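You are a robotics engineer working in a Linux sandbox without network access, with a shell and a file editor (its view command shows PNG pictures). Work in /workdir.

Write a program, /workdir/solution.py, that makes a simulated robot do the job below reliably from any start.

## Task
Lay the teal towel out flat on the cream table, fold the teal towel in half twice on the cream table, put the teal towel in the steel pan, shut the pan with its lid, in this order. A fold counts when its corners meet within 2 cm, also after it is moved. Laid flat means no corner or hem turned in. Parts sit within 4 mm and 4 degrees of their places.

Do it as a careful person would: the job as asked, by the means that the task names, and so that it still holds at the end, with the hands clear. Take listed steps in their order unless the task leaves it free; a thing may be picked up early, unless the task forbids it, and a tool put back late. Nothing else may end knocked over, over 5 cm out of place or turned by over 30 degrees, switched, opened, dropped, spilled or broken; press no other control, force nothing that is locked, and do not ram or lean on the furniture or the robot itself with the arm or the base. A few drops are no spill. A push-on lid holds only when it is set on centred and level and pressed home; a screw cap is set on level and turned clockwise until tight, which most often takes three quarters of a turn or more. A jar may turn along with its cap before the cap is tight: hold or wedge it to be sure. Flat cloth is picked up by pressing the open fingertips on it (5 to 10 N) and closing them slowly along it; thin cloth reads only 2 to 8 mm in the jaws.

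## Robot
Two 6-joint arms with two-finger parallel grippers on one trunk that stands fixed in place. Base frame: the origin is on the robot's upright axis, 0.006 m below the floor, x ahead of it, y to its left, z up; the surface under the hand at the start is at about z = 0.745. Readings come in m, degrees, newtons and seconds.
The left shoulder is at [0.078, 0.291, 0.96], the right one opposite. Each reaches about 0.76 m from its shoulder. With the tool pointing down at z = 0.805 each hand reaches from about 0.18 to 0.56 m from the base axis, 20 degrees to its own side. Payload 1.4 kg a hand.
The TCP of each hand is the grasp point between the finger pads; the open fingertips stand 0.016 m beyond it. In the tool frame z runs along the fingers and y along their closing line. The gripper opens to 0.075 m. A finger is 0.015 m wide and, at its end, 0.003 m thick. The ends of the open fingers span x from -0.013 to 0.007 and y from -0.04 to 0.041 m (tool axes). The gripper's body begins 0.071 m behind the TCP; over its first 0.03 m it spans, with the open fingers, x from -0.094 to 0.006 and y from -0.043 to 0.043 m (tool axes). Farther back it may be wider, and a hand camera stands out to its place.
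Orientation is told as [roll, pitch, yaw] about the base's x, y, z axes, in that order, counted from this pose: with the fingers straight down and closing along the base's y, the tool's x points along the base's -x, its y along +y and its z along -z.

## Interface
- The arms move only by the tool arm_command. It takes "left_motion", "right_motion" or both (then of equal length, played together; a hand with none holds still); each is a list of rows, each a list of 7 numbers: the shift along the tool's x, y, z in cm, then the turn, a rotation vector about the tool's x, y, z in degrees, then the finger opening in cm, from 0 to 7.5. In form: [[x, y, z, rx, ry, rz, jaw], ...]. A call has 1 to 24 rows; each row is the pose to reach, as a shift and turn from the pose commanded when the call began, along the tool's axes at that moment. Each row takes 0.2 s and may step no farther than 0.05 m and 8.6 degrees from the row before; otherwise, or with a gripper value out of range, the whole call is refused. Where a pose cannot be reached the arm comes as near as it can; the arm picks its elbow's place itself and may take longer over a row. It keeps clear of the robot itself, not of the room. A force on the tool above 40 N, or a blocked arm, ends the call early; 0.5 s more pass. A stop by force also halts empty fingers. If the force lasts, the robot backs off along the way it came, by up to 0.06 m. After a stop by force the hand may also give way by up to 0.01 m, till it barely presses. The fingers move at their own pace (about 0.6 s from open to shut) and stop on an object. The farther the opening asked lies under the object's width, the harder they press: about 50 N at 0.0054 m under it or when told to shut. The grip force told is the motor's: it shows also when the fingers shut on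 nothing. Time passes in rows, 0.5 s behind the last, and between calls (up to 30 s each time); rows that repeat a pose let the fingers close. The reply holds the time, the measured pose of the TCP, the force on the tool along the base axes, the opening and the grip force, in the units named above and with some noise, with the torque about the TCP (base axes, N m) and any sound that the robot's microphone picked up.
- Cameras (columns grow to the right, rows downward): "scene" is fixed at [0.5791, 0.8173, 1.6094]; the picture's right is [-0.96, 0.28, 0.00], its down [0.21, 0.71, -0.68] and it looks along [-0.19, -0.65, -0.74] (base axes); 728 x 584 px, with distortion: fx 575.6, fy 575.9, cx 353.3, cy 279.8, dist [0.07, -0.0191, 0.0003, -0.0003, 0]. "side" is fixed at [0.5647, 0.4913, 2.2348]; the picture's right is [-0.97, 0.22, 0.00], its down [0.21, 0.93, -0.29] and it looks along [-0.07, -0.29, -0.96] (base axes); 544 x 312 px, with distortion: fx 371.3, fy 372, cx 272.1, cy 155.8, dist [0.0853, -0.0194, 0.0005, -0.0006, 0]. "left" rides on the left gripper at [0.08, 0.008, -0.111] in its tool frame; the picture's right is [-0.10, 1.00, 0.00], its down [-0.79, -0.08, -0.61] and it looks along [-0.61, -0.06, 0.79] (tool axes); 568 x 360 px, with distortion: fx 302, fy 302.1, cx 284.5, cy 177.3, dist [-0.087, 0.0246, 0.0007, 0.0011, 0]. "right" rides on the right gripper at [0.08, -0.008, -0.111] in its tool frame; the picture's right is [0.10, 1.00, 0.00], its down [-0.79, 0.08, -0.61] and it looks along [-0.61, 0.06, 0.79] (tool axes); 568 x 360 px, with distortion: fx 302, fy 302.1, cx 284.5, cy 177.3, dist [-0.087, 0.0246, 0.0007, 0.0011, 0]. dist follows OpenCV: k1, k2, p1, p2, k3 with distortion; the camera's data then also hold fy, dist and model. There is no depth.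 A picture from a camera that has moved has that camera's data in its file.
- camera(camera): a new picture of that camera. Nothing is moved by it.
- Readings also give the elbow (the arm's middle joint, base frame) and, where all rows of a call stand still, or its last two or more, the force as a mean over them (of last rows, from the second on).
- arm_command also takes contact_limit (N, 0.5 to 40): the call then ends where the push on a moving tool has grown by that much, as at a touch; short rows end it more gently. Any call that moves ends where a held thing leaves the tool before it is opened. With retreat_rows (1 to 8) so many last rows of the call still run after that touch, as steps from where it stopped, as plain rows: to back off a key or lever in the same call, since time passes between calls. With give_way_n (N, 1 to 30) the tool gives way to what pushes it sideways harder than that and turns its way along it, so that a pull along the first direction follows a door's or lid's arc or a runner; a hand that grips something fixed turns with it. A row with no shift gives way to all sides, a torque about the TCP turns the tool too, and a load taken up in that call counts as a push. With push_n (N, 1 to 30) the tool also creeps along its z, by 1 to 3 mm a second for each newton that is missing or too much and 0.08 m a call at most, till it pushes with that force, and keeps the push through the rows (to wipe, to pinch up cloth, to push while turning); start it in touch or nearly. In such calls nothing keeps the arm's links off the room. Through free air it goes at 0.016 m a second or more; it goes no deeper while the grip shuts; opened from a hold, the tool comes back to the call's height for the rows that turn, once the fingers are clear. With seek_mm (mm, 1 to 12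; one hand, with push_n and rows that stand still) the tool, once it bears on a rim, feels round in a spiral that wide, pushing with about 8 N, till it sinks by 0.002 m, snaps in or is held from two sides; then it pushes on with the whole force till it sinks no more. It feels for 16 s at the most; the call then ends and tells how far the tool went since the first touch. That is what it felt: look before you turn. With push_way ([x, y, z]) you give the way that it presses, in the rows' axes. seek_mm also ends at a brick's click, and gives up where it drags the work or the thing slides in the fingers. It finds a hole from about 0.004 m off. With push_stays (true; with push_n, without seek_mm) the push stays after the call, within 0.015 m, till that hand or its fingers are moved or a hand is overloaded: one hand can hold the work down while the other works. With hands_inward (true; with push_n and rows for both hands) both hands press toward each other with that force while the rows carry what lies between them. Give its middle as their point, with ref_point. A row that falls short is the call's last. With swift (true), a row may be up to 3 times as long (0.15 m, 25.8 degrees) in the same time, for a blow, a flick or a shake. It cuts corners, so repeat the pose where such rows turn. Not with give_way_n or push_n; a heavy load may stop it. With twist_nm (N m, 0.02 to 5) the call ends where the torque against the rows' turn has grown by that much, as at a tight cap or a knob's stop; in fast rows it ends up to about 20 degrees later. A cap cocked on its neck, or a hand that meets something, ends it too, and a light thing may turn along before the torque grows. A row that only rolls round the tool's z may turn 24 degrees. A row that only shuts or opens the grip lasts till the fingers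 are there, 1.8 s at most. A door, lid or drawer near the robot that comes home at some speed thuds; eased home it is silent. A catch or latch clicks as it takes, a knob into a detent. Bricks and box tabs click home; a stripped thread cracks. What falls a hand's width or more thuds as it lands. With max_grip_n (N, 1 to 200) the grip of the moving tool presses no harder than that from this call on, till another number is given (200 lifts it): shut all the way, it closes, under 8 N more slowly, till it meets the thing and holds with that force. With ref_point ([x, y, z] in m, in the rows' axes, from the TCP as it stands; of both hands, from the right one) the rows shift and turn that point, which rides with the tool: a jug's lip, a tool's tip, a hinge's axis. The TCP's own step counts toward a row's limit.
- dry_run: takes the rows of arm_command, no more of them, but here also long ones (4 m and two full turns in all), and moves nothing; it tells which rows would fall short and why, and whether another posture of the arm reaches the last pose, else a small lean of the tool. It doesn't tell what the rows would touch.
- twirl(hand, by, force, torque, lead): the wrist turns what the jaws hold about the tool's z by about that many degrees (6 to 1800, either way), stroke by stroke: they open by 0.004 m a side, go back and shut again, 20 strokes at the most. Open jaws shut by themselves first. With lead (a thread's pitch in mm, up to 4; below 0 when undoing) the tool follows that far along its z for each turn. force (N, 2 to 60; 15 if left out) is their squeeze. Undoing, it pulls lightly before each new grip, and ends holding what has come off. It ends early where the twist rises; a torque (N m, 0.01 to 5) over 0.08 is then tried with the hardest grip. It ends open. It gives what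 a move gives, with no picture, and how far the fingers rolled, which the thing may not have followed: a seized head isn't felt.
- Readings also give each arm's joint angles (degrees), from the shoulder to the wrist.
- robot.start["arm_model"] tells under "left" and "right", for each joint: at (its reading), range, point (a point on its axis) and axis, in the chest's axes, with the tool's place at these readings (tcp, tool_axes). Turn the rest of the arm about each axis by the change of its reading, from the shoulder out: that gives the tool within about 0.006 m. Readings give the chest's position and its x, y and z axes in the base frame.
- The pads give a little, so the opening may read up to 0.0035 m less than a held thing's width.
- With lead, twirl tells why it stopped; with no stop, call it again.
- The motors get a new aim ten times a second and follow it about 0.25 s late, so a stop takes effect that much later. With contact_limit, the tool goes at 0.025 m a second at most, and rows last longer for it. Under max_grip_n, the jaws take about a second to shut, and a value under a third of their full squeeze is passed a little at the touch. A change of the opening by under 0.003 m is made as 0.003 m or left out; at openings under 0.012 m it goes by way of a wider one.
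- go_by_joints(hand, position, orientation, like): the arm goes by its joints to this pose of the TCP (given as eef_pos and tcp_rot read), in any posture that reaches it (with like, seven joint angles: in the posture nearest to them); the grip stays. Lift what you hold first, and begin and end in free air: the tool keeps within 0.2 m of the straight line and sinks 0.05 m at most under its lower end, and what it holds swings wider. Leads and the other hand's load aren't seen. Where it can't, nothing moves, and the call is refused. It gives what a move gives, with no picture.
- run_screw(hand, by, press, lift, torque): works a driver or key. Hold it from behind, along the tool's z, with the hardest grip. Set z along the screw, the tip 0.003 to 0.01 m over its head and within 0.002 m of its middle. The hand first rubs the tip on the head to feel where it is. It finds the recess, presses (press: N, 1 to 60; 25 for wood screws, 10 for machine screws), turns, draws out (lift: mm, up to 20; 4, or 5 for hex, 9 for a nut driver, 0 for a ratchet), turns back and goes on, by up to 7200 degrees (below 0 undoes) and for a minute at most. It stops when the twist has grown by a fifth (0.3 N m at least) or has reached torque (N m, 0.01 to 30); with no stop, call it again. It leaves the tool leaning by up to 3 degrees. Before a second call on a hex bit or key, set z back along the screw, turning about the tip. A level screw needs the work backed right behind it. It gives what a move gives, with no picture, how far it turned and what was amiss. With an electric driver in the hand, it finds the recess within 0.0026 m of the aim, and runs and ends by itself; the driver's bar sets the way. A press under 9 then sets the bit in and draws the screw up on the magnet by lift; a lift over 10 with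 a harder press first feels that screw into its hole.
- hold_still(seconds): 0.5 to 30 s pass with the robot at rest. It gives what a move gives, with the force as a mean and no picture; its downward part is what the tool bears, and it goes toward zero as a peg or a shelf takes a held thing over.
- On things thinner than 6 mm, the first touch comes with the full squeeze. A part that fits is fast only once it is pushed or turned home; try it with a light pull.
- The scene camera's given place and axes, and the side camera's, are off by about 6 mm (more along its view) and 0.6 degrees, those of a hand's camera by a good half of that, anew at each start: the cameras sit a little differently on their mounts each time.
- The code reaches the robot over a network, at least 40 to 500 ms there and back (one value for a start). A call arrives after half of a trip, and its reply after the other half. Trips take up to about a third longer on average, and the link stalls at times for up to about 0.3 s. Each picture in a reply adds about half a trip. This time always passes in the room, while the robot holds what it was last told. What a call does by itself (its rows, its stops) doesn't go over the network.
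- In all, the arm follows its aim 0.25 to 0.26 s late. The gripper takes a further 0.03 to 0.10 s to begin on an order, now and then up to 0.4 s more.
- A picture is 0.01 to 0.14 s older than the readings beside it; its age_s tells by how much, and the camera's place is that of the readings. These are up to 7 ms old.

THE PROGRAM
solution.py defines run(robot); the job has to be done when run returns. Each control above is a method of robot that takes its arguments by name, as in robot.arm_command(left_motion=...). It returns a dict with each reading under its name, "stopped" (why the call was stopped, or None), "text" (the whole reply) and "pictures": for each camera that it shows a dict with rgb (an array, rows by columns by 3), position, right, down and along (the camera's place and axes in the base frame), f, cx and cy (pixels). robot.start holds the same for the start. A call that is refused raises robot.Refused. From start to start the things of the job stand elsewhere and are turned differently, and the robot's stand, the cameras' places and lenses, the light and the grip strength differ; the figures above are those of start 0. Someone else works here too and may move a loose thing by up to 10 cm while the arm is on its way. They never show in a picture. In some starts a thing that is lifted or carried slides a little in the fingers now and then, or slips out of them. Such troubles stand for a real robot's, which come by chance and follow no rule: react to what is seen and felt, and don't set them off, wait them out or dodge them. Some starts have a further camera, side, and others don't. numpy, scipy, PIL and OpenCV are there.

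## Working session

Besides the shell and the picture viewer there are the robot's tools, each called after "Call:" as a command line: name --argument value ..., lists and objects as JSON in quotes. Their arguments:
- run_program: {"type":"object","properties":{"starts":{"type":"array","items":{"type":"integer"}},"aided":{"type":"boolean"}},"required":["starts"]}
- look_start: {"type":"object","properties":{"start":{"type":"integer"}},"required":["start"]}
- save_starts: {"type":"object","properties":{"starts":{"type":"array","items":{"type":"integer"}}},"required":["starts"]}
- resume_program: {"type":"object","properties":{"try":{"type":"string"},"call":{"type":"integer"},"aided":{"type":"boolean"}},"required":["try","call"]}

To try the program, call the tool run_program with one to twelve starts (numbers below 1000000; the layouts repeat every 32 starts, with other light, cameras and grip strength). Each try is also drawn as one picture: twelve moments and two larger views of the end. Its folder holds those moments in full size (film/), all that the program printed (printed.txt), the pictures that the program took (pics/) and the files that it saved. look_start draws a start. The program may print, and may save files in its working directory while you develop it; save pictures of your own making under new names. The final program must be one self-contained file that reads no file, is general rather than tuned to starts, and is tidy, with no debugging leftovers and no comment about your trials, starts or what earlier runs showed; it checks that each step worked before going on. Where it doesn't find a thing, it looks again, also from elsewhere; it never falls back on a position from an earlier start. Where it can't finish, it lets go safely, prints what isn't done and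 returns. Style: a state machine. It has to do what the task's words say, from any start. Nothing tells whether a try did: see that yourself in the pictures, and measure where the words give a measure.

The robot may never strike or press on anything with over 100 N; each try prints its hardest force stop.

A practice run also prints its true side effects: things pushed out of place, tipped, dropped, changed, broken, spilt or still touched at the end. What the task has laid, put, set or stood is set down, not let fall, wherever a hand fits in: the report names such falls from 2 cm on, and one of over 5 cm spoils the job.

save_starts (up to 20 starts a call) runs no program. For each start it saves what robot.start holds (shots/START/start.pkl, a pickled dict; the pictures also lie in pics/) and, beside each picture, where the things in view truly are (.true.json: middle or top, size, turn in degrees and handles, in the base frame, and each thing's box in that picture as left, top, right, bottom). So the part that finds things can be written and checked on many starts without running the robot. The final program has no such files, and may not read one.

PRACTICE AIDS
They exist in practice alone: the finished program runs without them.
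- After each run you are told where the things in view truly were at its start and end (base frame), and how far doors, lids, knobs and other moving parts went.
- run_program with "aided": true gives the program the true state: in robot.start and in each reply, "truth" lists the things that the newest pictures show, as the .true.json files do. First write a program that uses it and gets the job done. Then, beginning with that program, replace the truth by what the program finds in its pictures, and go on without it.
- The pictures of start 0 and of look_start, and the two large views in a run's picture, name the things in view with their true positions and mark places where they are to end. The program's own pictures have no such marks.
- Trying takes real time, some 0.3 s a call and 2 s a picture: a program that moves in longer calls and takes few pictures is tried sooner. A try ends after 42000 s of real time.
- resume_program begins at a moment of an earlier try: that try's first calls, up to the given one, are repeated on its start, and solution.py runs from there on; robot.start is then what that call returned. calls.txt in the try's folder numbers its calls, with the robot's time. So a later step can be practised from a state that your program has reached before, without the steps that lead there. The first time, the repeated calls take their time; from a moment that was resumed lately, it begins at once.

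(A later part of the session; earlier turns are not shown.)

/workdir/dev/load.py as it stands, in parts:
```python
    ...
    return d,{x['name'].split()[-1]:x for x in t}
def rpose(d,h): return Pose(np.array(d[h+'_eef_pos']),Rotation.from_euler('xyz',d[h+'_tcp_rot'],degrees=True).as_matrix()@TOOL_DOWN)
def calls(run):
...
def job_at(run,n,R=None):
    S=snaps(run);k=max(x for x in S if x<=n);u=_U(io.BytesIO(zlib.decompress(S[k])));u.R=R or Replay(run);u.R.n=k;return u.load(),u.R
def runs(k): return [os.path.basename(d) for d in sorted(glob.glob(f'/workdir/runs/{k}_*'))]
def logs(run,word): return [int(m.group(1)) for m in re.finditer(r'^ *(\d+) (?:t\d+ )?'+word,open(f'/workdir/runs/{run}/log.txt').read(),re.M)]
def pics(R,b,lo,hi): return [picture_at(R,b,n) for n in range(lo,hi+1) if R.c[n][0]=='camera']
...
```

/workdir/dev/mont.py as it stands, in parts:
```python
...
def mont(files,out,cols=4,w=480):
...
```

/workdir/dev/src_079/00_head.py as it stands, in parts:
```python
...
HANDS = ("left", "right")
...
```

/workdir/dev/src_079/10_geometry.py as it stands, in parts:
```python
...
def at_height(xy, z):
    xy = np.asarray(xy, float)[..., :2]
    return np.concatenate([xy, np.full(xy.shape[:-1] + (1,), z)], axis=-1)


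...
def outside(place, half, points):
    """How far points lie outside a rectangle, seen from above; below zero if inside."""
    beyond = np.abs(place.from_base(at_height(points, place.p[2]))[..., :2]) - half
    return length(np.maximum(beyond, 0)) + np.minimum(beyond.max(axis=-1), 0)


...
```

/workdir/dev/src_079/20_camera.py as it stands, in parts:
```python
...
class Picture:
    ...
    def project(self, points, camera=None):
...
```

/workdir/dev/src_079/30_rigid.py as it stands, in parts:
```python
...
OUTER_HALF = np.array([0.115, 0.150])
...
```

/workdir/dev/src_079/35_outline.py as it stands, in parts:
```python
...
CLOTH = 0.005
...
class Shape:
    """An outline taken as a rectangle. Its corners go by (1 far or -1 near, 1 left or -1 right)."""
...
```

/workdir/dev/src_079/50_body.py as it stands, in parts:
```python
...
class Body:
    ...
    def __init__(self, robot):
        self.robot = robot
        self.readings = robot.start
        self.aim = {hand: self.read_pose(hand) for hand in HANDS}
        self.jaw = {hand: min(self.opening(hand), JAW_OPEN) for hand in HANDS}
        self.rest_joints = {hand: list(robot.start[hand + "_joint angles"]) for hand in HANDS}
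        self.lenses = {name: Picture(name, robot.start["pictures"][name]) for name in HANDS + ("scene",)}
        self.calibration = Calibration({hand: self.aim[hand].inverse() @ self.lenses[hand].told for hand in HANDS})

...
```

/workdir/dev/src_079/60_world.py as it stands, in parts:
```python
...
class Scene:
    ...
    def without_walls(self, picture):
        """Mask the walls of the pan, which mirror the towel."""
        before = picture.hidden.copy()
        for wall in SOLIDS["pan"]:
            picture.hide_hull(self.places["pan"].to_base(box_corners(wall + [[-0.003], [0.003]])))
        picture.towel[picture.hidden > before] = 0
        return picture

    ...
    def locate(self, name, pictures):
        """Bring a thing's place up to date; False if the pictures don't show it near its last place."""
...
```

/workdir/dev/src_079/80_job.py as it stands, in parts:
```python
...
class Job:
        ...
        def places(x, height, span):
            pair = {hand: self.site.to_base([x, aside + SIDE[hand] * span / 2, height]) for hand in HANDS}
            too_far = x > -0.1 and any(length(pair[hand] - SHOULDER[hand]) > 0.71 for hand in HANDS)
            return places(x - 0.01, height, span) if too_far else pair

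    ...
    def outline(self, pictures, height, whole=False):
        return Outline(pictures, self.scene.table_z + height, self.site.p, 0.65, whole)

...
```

```bash
cd /workdir; ls -t dev/*.py | head -8; cat dev/t66.py; echo; cat dev/t65.py; echo; cat dev/t56.py; python3 dev/brief.py 079
```

```text
dev/t67.py
dev/t57.py
dev/t66.py
dev/t65.py
dev/t64.py
dev/var.py
dev/e1.py
dev/t63.py
exec(open('/workdir/dev/load.py').read())
for k in sys.argv[1:]:
 for run in runs(k):
    L=open(f'/workdir/runs/{run}/log.txt').read();R=None
    for m in re.finditer(r'^ *(\d+) pair (\d+) (\w+).*\n.*took.*\n.*\n *(\d+) fold2 (\w+) (.*)depth (\d+) aside (\d+) open (\S+)\n *(\d+) pair (\d+) (\w+).*\n *(\d+) held2',L,re.M):
        n,hand,nd=int(m[4]),m[5],int(m[13])
        job,R=job_at(run,n,R);b=job.body;z=job.scene.table_z
        T=lambda i:next((np.array(x['own_corners']) for x in R.c[i][2].get('truth') or [] if 'towel' in x['name']),None)
        c=job.shape.corners;e=SIDE[hand];out=unit(c[1,e]-c[1,-e]);far=-e*leftward(out);o=[]
        for i in range(int(m[1])-12,nd):
            if R.c[i][0]!='camera' or T(i) is None: continue
            p=picture_at(R,b,i);sg=1 if p.name==hand else -1;C=T(i);C=C[np.argsort(-sg*C[:,:2]@out)[:2]]
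            try: tg=Stack(p,z+.008,C[:,:2].mean(0),sg*out,far).corner;o.append(f"{p.name[0]}{1000*(tg@far-(C[:,:2]@far).max()):3.0f}")
            except StepFailed: o.append(p.name[0]+'  ?')
            if n<i<n+5: o[-1]+=f"(z{1000*(C[:,2].max()-z):2.0f} {np.round(p.posture/DEG).astype(int)})"
        print(f"{run[9:]:2}",*o)

exec(open('/workdir/dev/load.py').read())
# fold 2: sources of the lateral error
for k in sys.argv[1:]:
 for run in runs(k):
    L=open(f'/workdir/runs/{run}/log.txt').read();R=None
    for m in re.finditer(r'^ *(\d+) pair (\d+) (\w+).*\n.*took.*\n.*\n *(\d+) fold2 (\w+) (.*)depth (\d+) aside (\d+) open (\S+)\n *(\d+) pair (\d+) (\w+).*\n *(\d+) held2',L,re.M):
        n,hand,d,a,nd=int(m[4]),m[5],int(m[7]),int(m[8]),int(m[13]);f=lambda *v:max(int(x) for x in v if x!='None')/2;um,lm=f(m[2],m[3]),f(m[11],m[12])
        job,R=job_at(run,n,R);b=job.body;z=job.scene.table_z
        T=lambda i:next((np.array(x['own_corners']) for x in R.c[i][2].get('truth') or [] if 'towel' in x['name']),None)
        def tip(i): b.readings=R.c[i][2];return b.tip(hand)[:2]
        nc=[i for i in range(n+1,nd) if R.c[i][0]=='camera'][0]
        F=T(nd+2);k4=np.argsort(F[:,2]);F=F[k4,:2];C=T(nc)[k4,:2];D=T(nd)[k4,:2];G=T(n-3)[k4,:2];B=T(int(m[1]))[k4,:2]
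        if spread(F)>.05: continue
        c=job.shape.corners;e=SIDE[hand];out=unit(c[1,e]-c[1,-e]);far=-e*leftward(out)
        tg=Stack(picture_at(R,b,nc),z+.008,C[:2].mean(0),-out,far).corner
        g=lambda v:'%3d'%np.round(1000*np.asarray(v)@far)
        print(f"{run[9:]:2} err{g(F[2:].mean(0)-F[:2].mean(0))} | aim{g(tg-far*lm/1000-C[:2].mean(0))} lowmove{g((C-F)[:2].mean(0))} tip{g(tip(nd)-tg+far*(a+lm-um+2)/1000)} | a-um {a-um:4.1f} true before{g(B[2:].mean(0)-tip(n-3))} gripped{g(G[2:].mean(0)-tip(n-3))} down{g(D[2:].mean(0)-tip(nd))} final{g(F[2:].mean(0)-tip(nd))} {m[6]}")

exec(open('/workdir/dev/load.py').read())
O=pickle.load(open('/workdir/dev/corners2.pkl','rb'))
def pic(o):
    p=Picture(o['hand'],dict(o['raw'],rgb=cv2.imdecode(o['raw']['rgb'],1)));p.camera=Pose(*o['cam']);p.hidden=np.unpackbits(o['hidden']).reshape(p.hidden.shape);return p
def frame(o):
    """out (along), side (across) directions of the corner"""
    d=(o['T'].mean(0)-o['mid'])[:2];e=1 if (len(o['T'])==2 and d[1]>0) or (len(o['T'])==4 and o['run'] in('074_start13',)) else -1
    out=heading(bearing(d)+e*(34 if len(o['T'])==4 else 18.5)*DEG);return out,-e*leftward(out)
def crop(o,marks=()):
    p=pic(o);out,side=frame(o);c=o['T'][:,:2].mean(0);s=np.arange(-.025,.055,.0004);h=o['z']+(.008 if len(o['T'])==2 else .02)
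    g=at_height(c-s[:,None,None]*side-s[None,:,None]*out,h);im=sample(p.rgb,p.project(g));t=sample(p.towel,p.project(g))>.5
    im=np.ascontiguousarray(np.clip(im*170/np.percentile(im[t][:,1],80),0,255).astype(np.uint8))
    for q,col in [(o['T'][-1,:2],(255,0,0))]+[(m,(255,255,0)) for m in marks]: cv2.circle(im,(int(((c-q)@out+.025)/.0004),int(((c-q)@side+.025)/.0004)),2,col,-1)
    return im
if 't56' in sys.argv[0]:
    S=[o for o in O if eval(sys.argv[1])];print(len(S));S=S[::max(1,len(S)//32)][:32]
    mont([(f"{o['run'][1:].replace('start','')} {o['n']} e{o['el']:.0f}",crop(o)) for o in S],'/workdir/dev/t.png',8,200)
1: cal cs cs I(0.28) G t t S.51 flap L@153.39 I(1.0) F1@170 I([-6,0,6][7,1,6]) F2@206<2,10>o13.6 !227:take_end I([-6,0,6][6,4,6]) F2@239<2,6>o6.7 !260:take_end I([-6,0,6][7,5,4]) F2@272<1,2>o6.9 !293:take_end cs I([-3,1,6][-2,14,3]) G t t S.42 h t S.54 flap L@455.38 I(1.0) sm I(1.0) F1@481 I([7,-1,5][6,0,5]) F2@518<1,6>o3.9d12<2,12> I(12) cf<9/12><11> stow@559o13.6(20) cp(20)<19/20> I(20) G t t S.48 flap L@698.32 !701:lay_out cs I(0.4) G t t S.49 flap L@813.36 I(0.96) sm I(0.98) F1@838 I([3,2,9][1,-15,11]) F2@875<1,7>o3.9d15<1,61> !904:pair_middle cs I([2,-10,11][8,-18,8]) G t t S.43 h t S.50 flap L@1068.36 I(0.98) sm I(1.0) F1@1093 I([3,2,6][-3,-14,16]) F2@1130<2,5>o3.9d18<2,65> !1159:pair_middle cs I([10,1,13][-10,15,8]) G t
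3: cal cs cs I(0.24) G t t S.46 flap L@151.40 I(0.99) F1@171 I([-6,-7,7][10,-4,7]) F2@210<2,9>o4.0d15<4,1> I(19) cf<8/19><11> stow@251o13.5(17) cp(17)<14/17><4> fetch_lid fetch_lid shut_pan@302 check_lid [2, 1, 42] 0.0 tilt 0 GAP 18
4: cal cs !42:guide cs cs I(0.28) G t t S.49 flap L@183.35 I(0.93) hem L@239.37 I(0.99) sm I(1.0) F1@264 I([-1,-1,11][2,4,7]) F2@303<2,2>o4.4d11<2,4> I(25) cf<64/25> I(25) G t t S.51 flap L@446.37 I(0.91) sm I(1.0) F1@472 I([7,6,1][6,-1,5]) F2@508<2,6>o13.3 !529:take_end I([7,6,1][8,-3,3]) F2@541<5,9>o5.9 !562:take_end I([7,6,1][8,-3,5]) F2@574<1,8>o5.9 !595:take_end cs I([7,6,1][6,-2,5]) G t S.50 flap L@677.37 I(1.0) F1@693 I([-8,-3,6][-11,0,5]) F2@729<9,0>o4.1d13<6,1> I(17) cf<2/17><8> stow@769o9.6(31) cp(31) I(31) G t t S.48 flap L@923.38 I(1.0) F1@940
5: cal cs cs I(0.26) G t t S.48 flap L@148.39 I(1.0) F1@165 I([3,-2,5][-2,2,5]) F2@200<1,1>o4.2d15<1,3> I(24) cf<5/24><9> stow@240o12.2(34) cp(34) I(34) G t t S.43 h t S.47 flap L@423.37 I(0.86) sm I(0.9) hem L@489.39 I(0.99) sm I(1.0) F1@516 I([-5,-1,12][-6,-2,6]) F2@552<3,1>o13.4 !572:take_end I([6,-2,15][-6,-2,6]) F2@584<1,5>o5.4d27 !607:fold_again I([1,3,8][-6,-1,6]) F2@619<2,1>o5.8 !639:take_end cs I([3,2,7][-6,-2,6]) G t S.50 flap L@731.36 I(1.0) F1@746 I([6,-1,8][-3,-3,5]) F2@781<1,8>o4.2d10 !804:fold_again cs I([8,0,12][-3,-2,5]) G t S.50 flap L@896.38 I(0.98) sm I(0.99) hem L@962.37 I(0.98) sm I(1.0) F1@988 I([7,-3,7][-5,-3,10]) F2@1024<1,10>o4.2d12<2,3>
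7: cal cs !42:guide cs !60:grasp cs cs I(0.29) G t t S.40 h t S.46 flap L@226.38 I(1.0) F1@242 I([5,-1,11][0,1,6]) F2@277<2,6>o4.3d13<2,0> I(16) cf !314:corner I(16) cf !325:corner I(16) cf !336:corner cs I(16) G t t S.51 flap L@448.36 I(0.96) hem L@504.38 I(1.0) F1@520 I([5,2,14][9,0,7]) F2@558<2,5>o4.3d12<1,9> I(14) cf !595:corner cs I(14) G t t S.44 h t S.42 h t S.41 h t S.38 cs I([-45,39,32][17,21,4]) G t t S.48 flap L@930.37 I(0.54) G t t S.52 flap L@1065.39 I(1.0) F1@1082 I([4,2,6][8,0,5]) F2@1117<5,0>o4.3d14<0,4> I(17) cf<18/17> I(17) G t t
10: cal cs cs I(0.25) G t t S.51 flap L@153.38 I(0.98) F1@170 I([-12,-4,3][3,-3,5]) F2@206<3,4>o4.0d9 !229:fold_again I([-11,-2,4][3,-2,5]) F2@241<4,4>o4.0d13<9,2> I(23) cf<11/23><12> stow@280o12.2(25) cp(25)<18/25> I(25) G t S.52 flap L@392.36 I(0.9) sm I(1.0) F1@417 I([3,1,5][6,-4,5]) F2@454<4,3>o4.0d10 !477:fold_again I([5,2,5][6,-3,5]) F2@489<1,4>o4.0d13<1,6> I(16) cf<7/16><13> stow@528o8.6(17) cp(17)<17/17><14> fetch_lid fetch_lid shut_pan@580 check_lid [0, -1, 42] 0.0 tilt 0 GAP 17
11: cal cs cs I(0.26) G t t S.47 flap L@148.44 !158:lay_out cs I(0.33) G t t S.45 h t S.51 flap L@326.37 I(0.84) hem L@366.36 I(1.0) sm I(1.0) hem L@417.39 I(1.0) hem L@460 !461:guide cs I(0.54) G t S.44 h t S.45 h t S.48 flap L@612.37 I(1.0) sm I(1.0) F1@638 I([-12,-1,14][4,1,5]) F2@674<11,3>o3.9d10 !697:fold_again I([-7,0,15][5,2,6]) F2@709<5,11>o4.0d12<1,7> I(32) cf<32/32> I(32) G t t S.46 flap L@864.42 I(0.88) sm I(0.93) hem L@921.38 I(1.0) hem L@990 !991:guide cs I(0.39) G t t S.53 flap L@1104.40 I(1.0) F1@1122 I([1,5,6][6,3,5]) F2@1158<4,4>o3.9d11<1,5> I(17) cf<13/17><3> stow@1199o12.9(19)
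15: cal cs !43:guide cs cs I(0.27) G t S.44 h t S.51 flap L@175.38 I(1.0) sm I(1.0) F1@202 I([-16,-2,5][9,-5,6]) F2@238<10,9>o4.1d11<11,7> I(16) cf<6/16><4> stow@277o9.5(17) cp(17)<7/17><3> fetch_lid fetch_lid shut_pan@327 check_lid [-1, -1, 42] 0.0 tilt 0 GAP 18
17: cal cs cs I(0.26) G t t S.48 flap L@165.33 I(0.98) sm I(1.0) F1@188 I([-3,0,6][3,0,6]) F2@224<2,3>o4.0d10<2,0> I(14) cf<2/14><8> stow@265o12.7 !283:guide I([-5,23,8][-48,-3,3]) G !297:grab cs I([-5,23,8][-48,-3,3]) G !313:grab cs I([-5,23,8][-48,-3,3]) G !329:grab cs I([-5,23,8][-48,-3,3]) G !345:grab cs I([-5,23,8][-48,-3,3]) G !362:grab cs I([-5,23,8][-48,-3,3]) G !379:grab cs I([-5,23,8][-48,-3,3]) G !395:grab cs I([-5,23,8][-48,-3,3]) G !411:grab cs I([-5,23,8][-48,-3,3]) G !428:grab cs I([-5,23,8][-48,-3,3]) G !444:grab cs I([-5,23,8][-48,-3,3]) G !460:grab cs I([-5,23,8][-48,-3,3]) G !477:grab cs I([-5,23,8][-48,-3,3]) G !493:grab cs I([-5,23,8][-48,-3,3]) G !509:grab cs I([-5,23,8][-48,-3,3]) G !525:grab cs I([-5,23,8][-48,-3,3]) G !541:grab cs I([-5,23,8][-48,-3,3]) G !557:grab cs I([-5,23,8][-48,-3,3]) G !574:grab cs I([-5,23,8][-48,-3,3]) G !590:grab cs I([-5,23,8][-48,-3,3]) G !606:grab cs I([-5,23,8][-48,-3,3]) G !622:grab cs I([-5,23,8][-48,-3,3]) G !641:grab cs I([-5,23,8][-48,-3,3]) G !660:grab cs I([-5,23,8][-48,-3,3]) G !676:grab cs I([-5,23,8][-48,-3,3]) G !692:grab cs I([-5,23,8][-48,-3,3]) G !708:grab cs I([-5,23,8][-48,-3,3]) G !725:grab cs I([-5,23,8][-48,-3,3]) G !742:grab cs I([-5,23,8][-48,-3,3]) G !758:grab cs I([-5,23,8][-48,-3,3]) G !774:grab cs I([-5,23,8][-48,-3,3]) G !790:grab cs I([-5,23,8][-48,-3,3]) G !806:grab cs I([-5,23,8][-48,-3,3]) G !822:grab cs I([-5,23,8][-48,-3,3]) G !838:grab cs I([-5,23,8][-48,-3,3]) G !854:grab cs I([-5,23,8][-48,-3,3]) G !870:grab cs I([-5,23,8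][-48,-3,3]) G !886:grab cs I([-5,23,8][-48,-3,3]) G !903:grab cs I([-5,23,8][-48,-3,3]) G !919:grab cs I([-5,23,8][-48,-3,3]) G !935:grab cs I([-5,23,8][-48,-3,3]) G !951:grab cs I([-5,23,8][-48,-3,3]) G !967:grab cs I([-5,23,8][-48,-3,3]) G !983:grab cs I([-5,23,8][-48,-3,3]) G !999:grab cs I([-5,23,8][-48,-3,3]) G !1015:grab cs I([-5,23,8][-48,-3,3]) G !1032:grab cs I([-5,23,8][-48,-3,3]) G !1048:grab cs I([-5,23,8][-48,-3,3]) G !1064:grab cs I([-5,23,8][-48,-3,3])
19: cal cs cs I(0.26) G t t S.51 flap L@153.38 I(0.98) sm I(1.0) F1@180 I([7,-1,5][-2,0,5]) F2@217<1,0>o4.0d12<1,10> I(14) cf<2/14><10> stow@257o10.5(26) cp(26) I(26) G t t t S.42 h t S.44 h t S.45 cs I(0.34) G t S.51 flap L@563.37 I(1.0) F1@579 I([-3,1,5][1,-1,5]) G t t S.50 flap L@716.38 I(0.99) F1@732 I([4,-2,8][7,-3,5]) F2@768<6,4>o3.7d18<2,8> I(0.34) G t t !849:guide cs I(0.33) G t t S.36 h t t !968:guide cs I(0.38) G t S.52 flap L@1067.37 I(0.98) sm
20: cal cs cs I(0.26) G t t !102:guide cs I(0.31) G t t !164:guide cs I(0.35) G t t S.50 flap L@304.37 I(0.94) sm I(0.97) hem L@355.37 I(1.0) F1@373 I([5,-1,5][10,1,3]) F2@411<2,5>o4.0d13<1,11> I(14) cf<7/14><11> stow@452o11.2(29) cp(29)<11/29><14> fetch_lid fetch_lid shut_pan@502 check_lid [-1, 1, 42] 0.0 tilt 0 GAP 29
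22: cal cs cs I(0.27) G t t S.51 flap L@153.39 I(0.99) sm I(1.0) F1@182 I([7,4,5][-7,4,6]) F2@217<7,1>o4.0d15<10,12> I(16) cf<16/16><1> stow@257o12.2(11) cp(11)<16/11><2> fetch_lid fetch_lid shut_pan@308 !323:grasp free_lid fetch_lid shut_pan@333 check_lid [1, -2, 42] 0.0 tilt 0 GAP 11
```

```bash
cd /workdir; cat > dev/t68.py <<'E'
exec(open('/workdir/dev/load.py').read())
for a in sys.argv[1:]:
    r,n=a.split(':');run=r.replace('_','_start');n=int(n)
    job,R=job_at(run,n);b=job.body
    name,kw,r=R.c[n];print(a,'stopped=',r['stopped'],'|',[l[:260] for l in r['text'].split('\n') if 'reach' in l])
    for h in HANDS:
        if h+'_motion' in kw:
            k=n-1
            while h+'_eef_pos' not in R.c[k][2]:k-=1
            print('  ',h,len(kw[h+'_motion']),'from',R.c[k][2][h+'_joint angles'],'to',r[h+'_joint angles'],r[h+'_eef_pos'])
E
python3 dev/t68.py 079_11:461 079_11:991 079_17:283 079_20:102 079_20:164 079_19:849 079_19:968; grep -n "POSTURE_LOW\|def refined" -A3 src/10_geometry.py | head -30
```

```text
079_11:461 stopped= None | ['right hand out of reach, approached as far as the arm can: row 5 (row 5: joint 4 at its end (1 is at the shoulder); short by 0.007 m and 3.0 degrees)']
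   left 24 from [14.8, 70.2, 0.0, 46.2, 31.6, 103.6, 37.0] to [13.0, 62.5, 0.0, 48.8, 48.6, 90.6, 39.5] [0.595, 0.1495, 0.8116]
   right 24 from [20.7, 80.4, 0.0, 33.6, 60.3, 121.5, -116.5] to [16.5, 78.8, 0.0, 26.9, 82.3, 100.3, -102.8] [0.5681, -0.2243, 0.7732]
079_11:991 stopped= None | ['right hand out of reach, approached as far as the arm can: row 12 (row 12: joint 4 at its end (1 is at the shoulder); short by 0.01 m and 2.0 degrees)']
   left 24 from [5.9, 73.6, 0.0, 43.7, 21.6, 68.7, -26.0] to [18.7, 54.4, 0.0, 43.0, 75.8, 88.2, -17.8] [0.5098, 0.1564, 0.8977]
   right 24 from [17.5, 77.4, 0.0, 43.6, 11.8, 127.2, 47.7] to [11.5, 63.5, 0.0, 30.5, 86.7, 92.1, 56.3] [0.522, -0.1749, 0.8793]
079_17:283 stopped= None | ['right hand out of reach, approached as far as the arm can: row 14 (row 14: joint 4 at its end (1 is at the shoulder); short by 0.011 m and 1.0 degrees)']
   right 14 from [31.5, 34.1, 0.0, 39.7, 76.6, 88.6, 47.2] to [-1.8, 22.6, 0.0, 49.2, 81.9, 93.0, 25.2] [0.4667, -0.3031, 1.1033]
079_20:102 stopped= None | ["right hand out of reach, approached as far as the arm can: row 6 (row 6: the arm can't take that pose from this posture; short by 0.024 m and 4.0 degrees)"]
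   right 7 from [47.4, 35.2, 0.0, 29.7, 82.7, 89.7, 98.1] to [47.2, 33.2, 0.0, 16.0, 78.0, 88.1, 98.4] [0.3664, 0.1038, 1.2471]
079_20:164 stopped= None | ["right hand out of reach, approached as far as the arm can: row 24 (row 24: the arm can't take that pose from this posture; short by 0.013 m and 2.0 degrees)"]
   right 24 from [61.4, 71.0, 0.0, 44.1, 38.7, 87.1, -8.9] to [52.3, 35.8, 0.0, 15.1, 73.7, 90.8, 4.0] [0.3646, 0.0955, 1.203]
079_19:849 stopped= None | ["right hand out of reach, approached as far as the arm can: row 17 (row 17: the arm can't take that pose from this posture; short by 0.01 m and 1.0 degrees)"]
   right 24 from [44.9, 80.6, 0.0, 41.5, 5.1, 74.0, -18.5] to [46.4, 66.2, 0.0, 17.7, 66.5, 88.9, 9.8] [0.4518, 0.1275, 0.9216]
079_19:968 stopped= None | ["right hand out of reach, approached as far as the arm can: row 17 (row 17: the arm can't take that pose from this posture; short by 0.011 m and 1.0 degrees)"]
   right 24 from [45.1, 73.3, 0.0, 45.0, 26.8, 72.5, -29.7] to [47.3, 58.2, 0.0, 21.1, 74.9, 91.0, 9.2] [0.4233, 0.099, 0.9682]
93:def refined(points, count=3):
94-    """A line through these points, in finer steps and without its first point."""
95-    return np.vstack([np.linspace(a, b, count + 1)[1:] for a, b in zip(points, points[1:])])
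96-
--
120:POSTURE_LOW = np.array([-140, -60, 33, -88, -80, -118]) * DEG
121-POSTURE_HIGH = np.array([140, 110, 168, 88, 80, 118]) * DEG
122-# Balls (x, y, z, radius) that fill the hand, in the tool's axes.
123-HAND_BALLS = np.array([
--
176:    return min(np.min(posture - POSTURE_LOW), np.min(POSTURE_HIGH - posture))
177-
178-
179-def arm_balls(hand, posture):
```

```bash
cd /workdir; cat > dev/t69.py <<'E'
exec(open('/workdir/dev/load.py').read())
ims=[]
for k in sys.argv[1:]:
 for run in runs(k):
    R=None
    for n in logs(run,'inpan'):
        job,R=job_at(run,n,R);b=job.body;sc=job.scene
        P=pics(R,b,R.n+1,n);sc.locate('pan',P[:1]);pan=sc.places['pan'];P=[sc.without_walls(p) for p in P[-2:]];o=[]
        for whole in (False,True):
            ol=job.outline(P,2*CLOTH,whole);s=Shape(ol,job.laid.yaw)
            o.append(f"out{1000*outside(pan,OUTER_HALF,ol.cells).max():.0f} a{ol.area:.4f} {np.round(s.size*1000)}")
        print(run,n,*o)
        ol=job.outline(P,2*CLOTH)
        if outside(pan,OUTER_HALF,ol.cells).max()>-.012:
            for p in P:
                im=p.rgb.copy();px=p.project(at_height(ol.cells,sc.table_z+.01)).astype(int)
                for x,y in px[::3]: cv2.circle(im,(int(x),int(y)),0,(255,0,0))
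                im[p.hidden>0]=im[p.hidden>0]//2+[0,0,60]
                ims.append((f"{run} {n}",im[...,::-1].copy()))
mont(ims[:8],'/workdir/dev/t.png',4,400)
E
python3 dev/t69.py 079; grep -n "SOLIDS\|OUTER_HALF =\|FRAMES =" -A3 src/30_rigid.py src/10_geometry.py | head -40
```

```text
079_start1 586 out-15 a0.0318 [162. 221.] out-15 a0.0318 [162. 221.]
079_start10 308 out-29 a0.0325 [153. 229.] out-29 a0.0325 [153. 229.]
079_start10 557 out-29 a0.0312 [151. 230.] out-29 a0.0312 [151. 230.]
079_start15 305 out-31 a0.0328 [155. 227.] out-31 a0.0328 [155. 227.]
src/30_rigid.py:20:FRAMES = {"lid": Frame((0.107, 0.142), 0.0025, True), "pan": Frame((0.1103, 0.1453), 0.060, False)}
src/30_rigid.py-21-PAN_FLOOR = Frame((0.109, 0.144), 0.003, False)
src/30_rigid.py:22:OUTER_HALF = np.array([0.115, 0.150])
src/30_rigid.py-23-TABLE_HALF = np.array([0.35, 0.64])
src/30_rigid.py-24-# Boxes that fill the things: the lid's glass and knob, and the pan's four walls.
src/30_rigid.py:25:SOLIDS = {"lid": np.array([[[-0.115, -0.150, 0], [0.115, 0.150, 0.01]], [[-0.014, -0.014, 0], [0.014, 0.014, 0.04]]]),
src/30_rigid.py-26-          "pan": np.array([[[0.110, -0.148, 0], [0.113, 0.148, 0.06]], [[-0.113, -0.148, 0], [-0.110, 0.148, 0.06]],
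src/30_rigid.py-27-                           [[-0.113, 0.145, 0], [0.113, 0.148, 0.06]], [[-0.113, -0.148, 0], [0.113, -0.145, 0.06]]])}
src/30_rigid.py-28-Traceback (most recent call last):
  File "/workdir/dev/t69.py", line 10, in <module>
    ol=job.outline(P,2*CLOTH,whole);s=Shape(ol,job.laid.yaw)
  File "/workdir/src/80_job.py", line 86, in outline
    return Outline(pictures, self.scene.table_z + height, self.site.p, 0.65, whole)
  File "/workdir/src/35_outline.py", line 34, in __init__
    raise StepFailed("the towel wasn't seen")
StepFailed: the towel wasn't seen
```

View /workdir/dev/t.png

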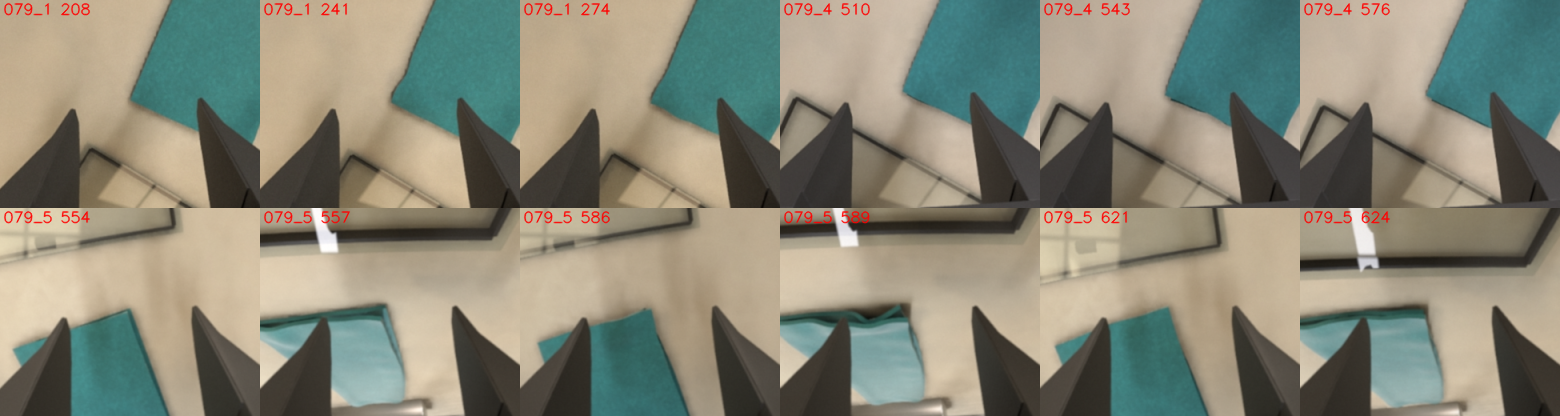

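```bash
cd /workdir; sed -i 's/job_at(run,n,R)/job_at(run,n-1,R)/' dev/t69.py; python3 dev/t69.py 079
```

```text
079_start1 586 out-15 a0.0318 [162. 221.] out-15 a0.0318 [162. 221.]
079_start10 308 out-29 a0.0325 [153. 229.] out-29 a0.0325 [153. 229.]
079_start10 557 out-29 a0.0312 [151. 230.] out-29 a0.0312 [151. 230.]
079_start15 305 out-31 a0.0328 [155. 227.] out-31 a0.0328 [155. 227.]
079_start19 286 out25 a0.0331 [160. 286.] out-10 a0.0327 [160. 235.]
079_start20 481 out-26 a0.0331 [155. 227.] out-26 a0.0331 [155. 227.]
079_start22 286 out-25 a0.0349 [162. 227.] out-25 a0.0349 [162. 227.]
079_start3 281 out-10 a0.0311 [156. 223.] out-10 a0.0311 [156. 223.]
079_start4 799 out12 a0.0338 [184. 238.] out12 a0.0338 [184. 238.]
079_start5 269 out15 a0.0339 [158. 269.] out-22 a0.0335 [158. 235.]
```

View /workdir/dev/t.png

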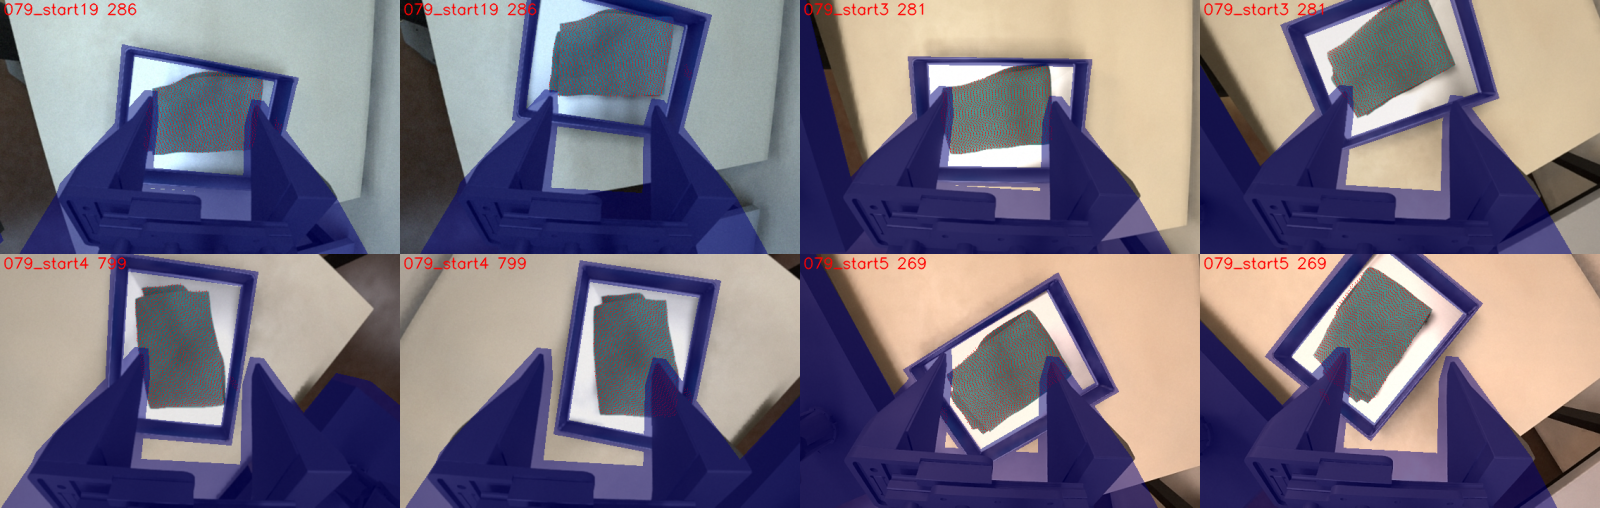

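```bash
cd /workdir; cat src/20_camera.py
```

```text
# ---------------------------------------------------------------- pictures

class Picture:
    """A picture with its lens and the pose of its camera (axes: right, down, along)."""

    def __init__(self, name, data):
        self.name = name
        self.rgb = np.asarray(data["rgb"], np.uint8)
        self.focal = np.array([data["f"], data.get("fy", data["f"])], float)
        self.middle = np.array([data["cx"], data["cy"]], float)
        self.dist = np.asarray(data.get("dist", np.zeros(5)), float)
        axes = np.column_stack([data["right"], data["down"], data["along"]])
        self.told = Pose(np.asarray(data["position"], float), turn(turn_vector(axes)))
        self.camera = self.told
        self.posture = None
        self.hidden = np.zeros(self.rgb.shape[:2], np.uint8)

    def project(self, points, camera=None):
        local = (camera or self.camera).from_base(points)
        x, y = np.moveaxis(local[..., :2] / np.maximum(local[..., 2:], 1e-3), -1, 0)
        k1, k2, p1, p2, k3 = self.dist
        r2 = np.minimum(x * x + y * y, 1.8)
        xy = np.clip(x * y, -1, 1)
        gain = 1 + r2 * (k1 + r2 * (k2 + r2 * k3))
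        bent = np.stack([x * gain + 2 * p1 * xy + p2 * (r2 + 2 * np.minimum(x * x, 1.8)),
                         y * gain + 2 * p2 * xy + p1 * (r2 + 2 * np.minimum(y * y, 1.8))], axis=-1)
        return np.clip(bent * self.focal + self.middle, -2e4, 2e4)

    def hide_balls(self, balls):
        for ball, pixel, local in zip(balls, self.project(balls[:, :3]), self.camera.from_base(balls[:, :3])):
            if local[2] > 0.45 * length(local):
                radius = self.focal[0] * ball[3] * length(local) / local[2] ** 2
                cv2.circle(self.hidden, pixel.round().astype(int).tolist(), int(radius), 1, -1)

    def hide_hull(self, points):
        local = self.camera.from_base(points)
        ahead = points[local[:, 2] > 0.4 * length(local)]
        if len(ahead) > 2:
            cv2.fillConvexPoly(self.hidden, cv2.convexHull(self.project(ahead).round().astype(np.int32)), 1)

    def hide_fingers(self, tool, jaw):
        """Mask the fingers and the body of a hand."""
        for side in (1, -1):
            self.hide_hull(tool.to_base((FINGER + [0, jaw / 2, 0]) * [1, side, 1]))
        self.hide_hull(tool.to_base(box_corners(PALM)))

    @cached_property
    def smooth(self):
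        return cv2.GaussianBlur(self.rgb.astype(np.float32), (0, 0), 0.7)

    @cached_property
    def tealness(self):
        """How much more green and blue than red each pixel is, beyond the bright table's share."""
        red, green, blue = np.moveaxis(self.smooth + 6, 2, 0)
        ratio = np.log((green + blue) / 2 / red)
        bright = red >= 0.75 * np.percentile(red[::4, ::4], 96)
        return ratio - np.percentile(ratio[bright], 30)

    @cached_property
    def towel(self):
        """Mask of the teal pixels."""
        _, green, blue = np.moveaxis(self.smooth + 6, 2, 0)
        sure = ((self.tealness > 0.5) & (np.abs(np.log(green / blue)) < 0.32)).astype(np.uint8)
        sure = cv2.morphologyEx(sure, cv2.MORPH_OPEN, disc(1))
        grown = ndimage.binary_dilation(sure, iterations=40, mask=self.tealness > 0.4)
        grown = ndimage.binary_dilation(grown, iterations=4, mask=self.tealness > 0.29)
        return cv2.morphologyEx(grown.astype(np.uint8), cv2.MORPH_CLOSE, disc(2))

    @cached_property
    def grey(self):
        return np.log(self.smooth.mean(axis=2) + 8)

    @cached_property
    def clear_grey(self):
        """Log brightness; not a number on the robot and on the towel."""
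        return np.where(cv2.dilate(self.hidden | self.towel, disc(3)) > 0, np.float32(np.nan), self.grey)

    @cached_property
    def dark_lines(self):
        lines = cv2.morphologyEx(self.grey, cv2.MORPH_BLACKHAT, disc(9 if self.name in HANDS else 4))
        return np.where(np.isnan(self.clear_grey), np.float32(np.nan), lines)


def disc(radius):
    return cv2.getStructuringElement(cv2.MORPH_ELLIPSE, (2 * radius + 1,) * 2)


def sample(image, pixels, outside=0.0):
    pixels = np.asarray(pixels, np.float32)
    values = cv2.remap(np.asarray(image, np.float32), pixels.reshape(-1, pixels.shape[-2], 2), None,
                       cv2.INTER_LINEAR, borderValue=(outside,) * 3)
    return values.reshape(pixels.shape[:-1] + image.shape[2:])
```

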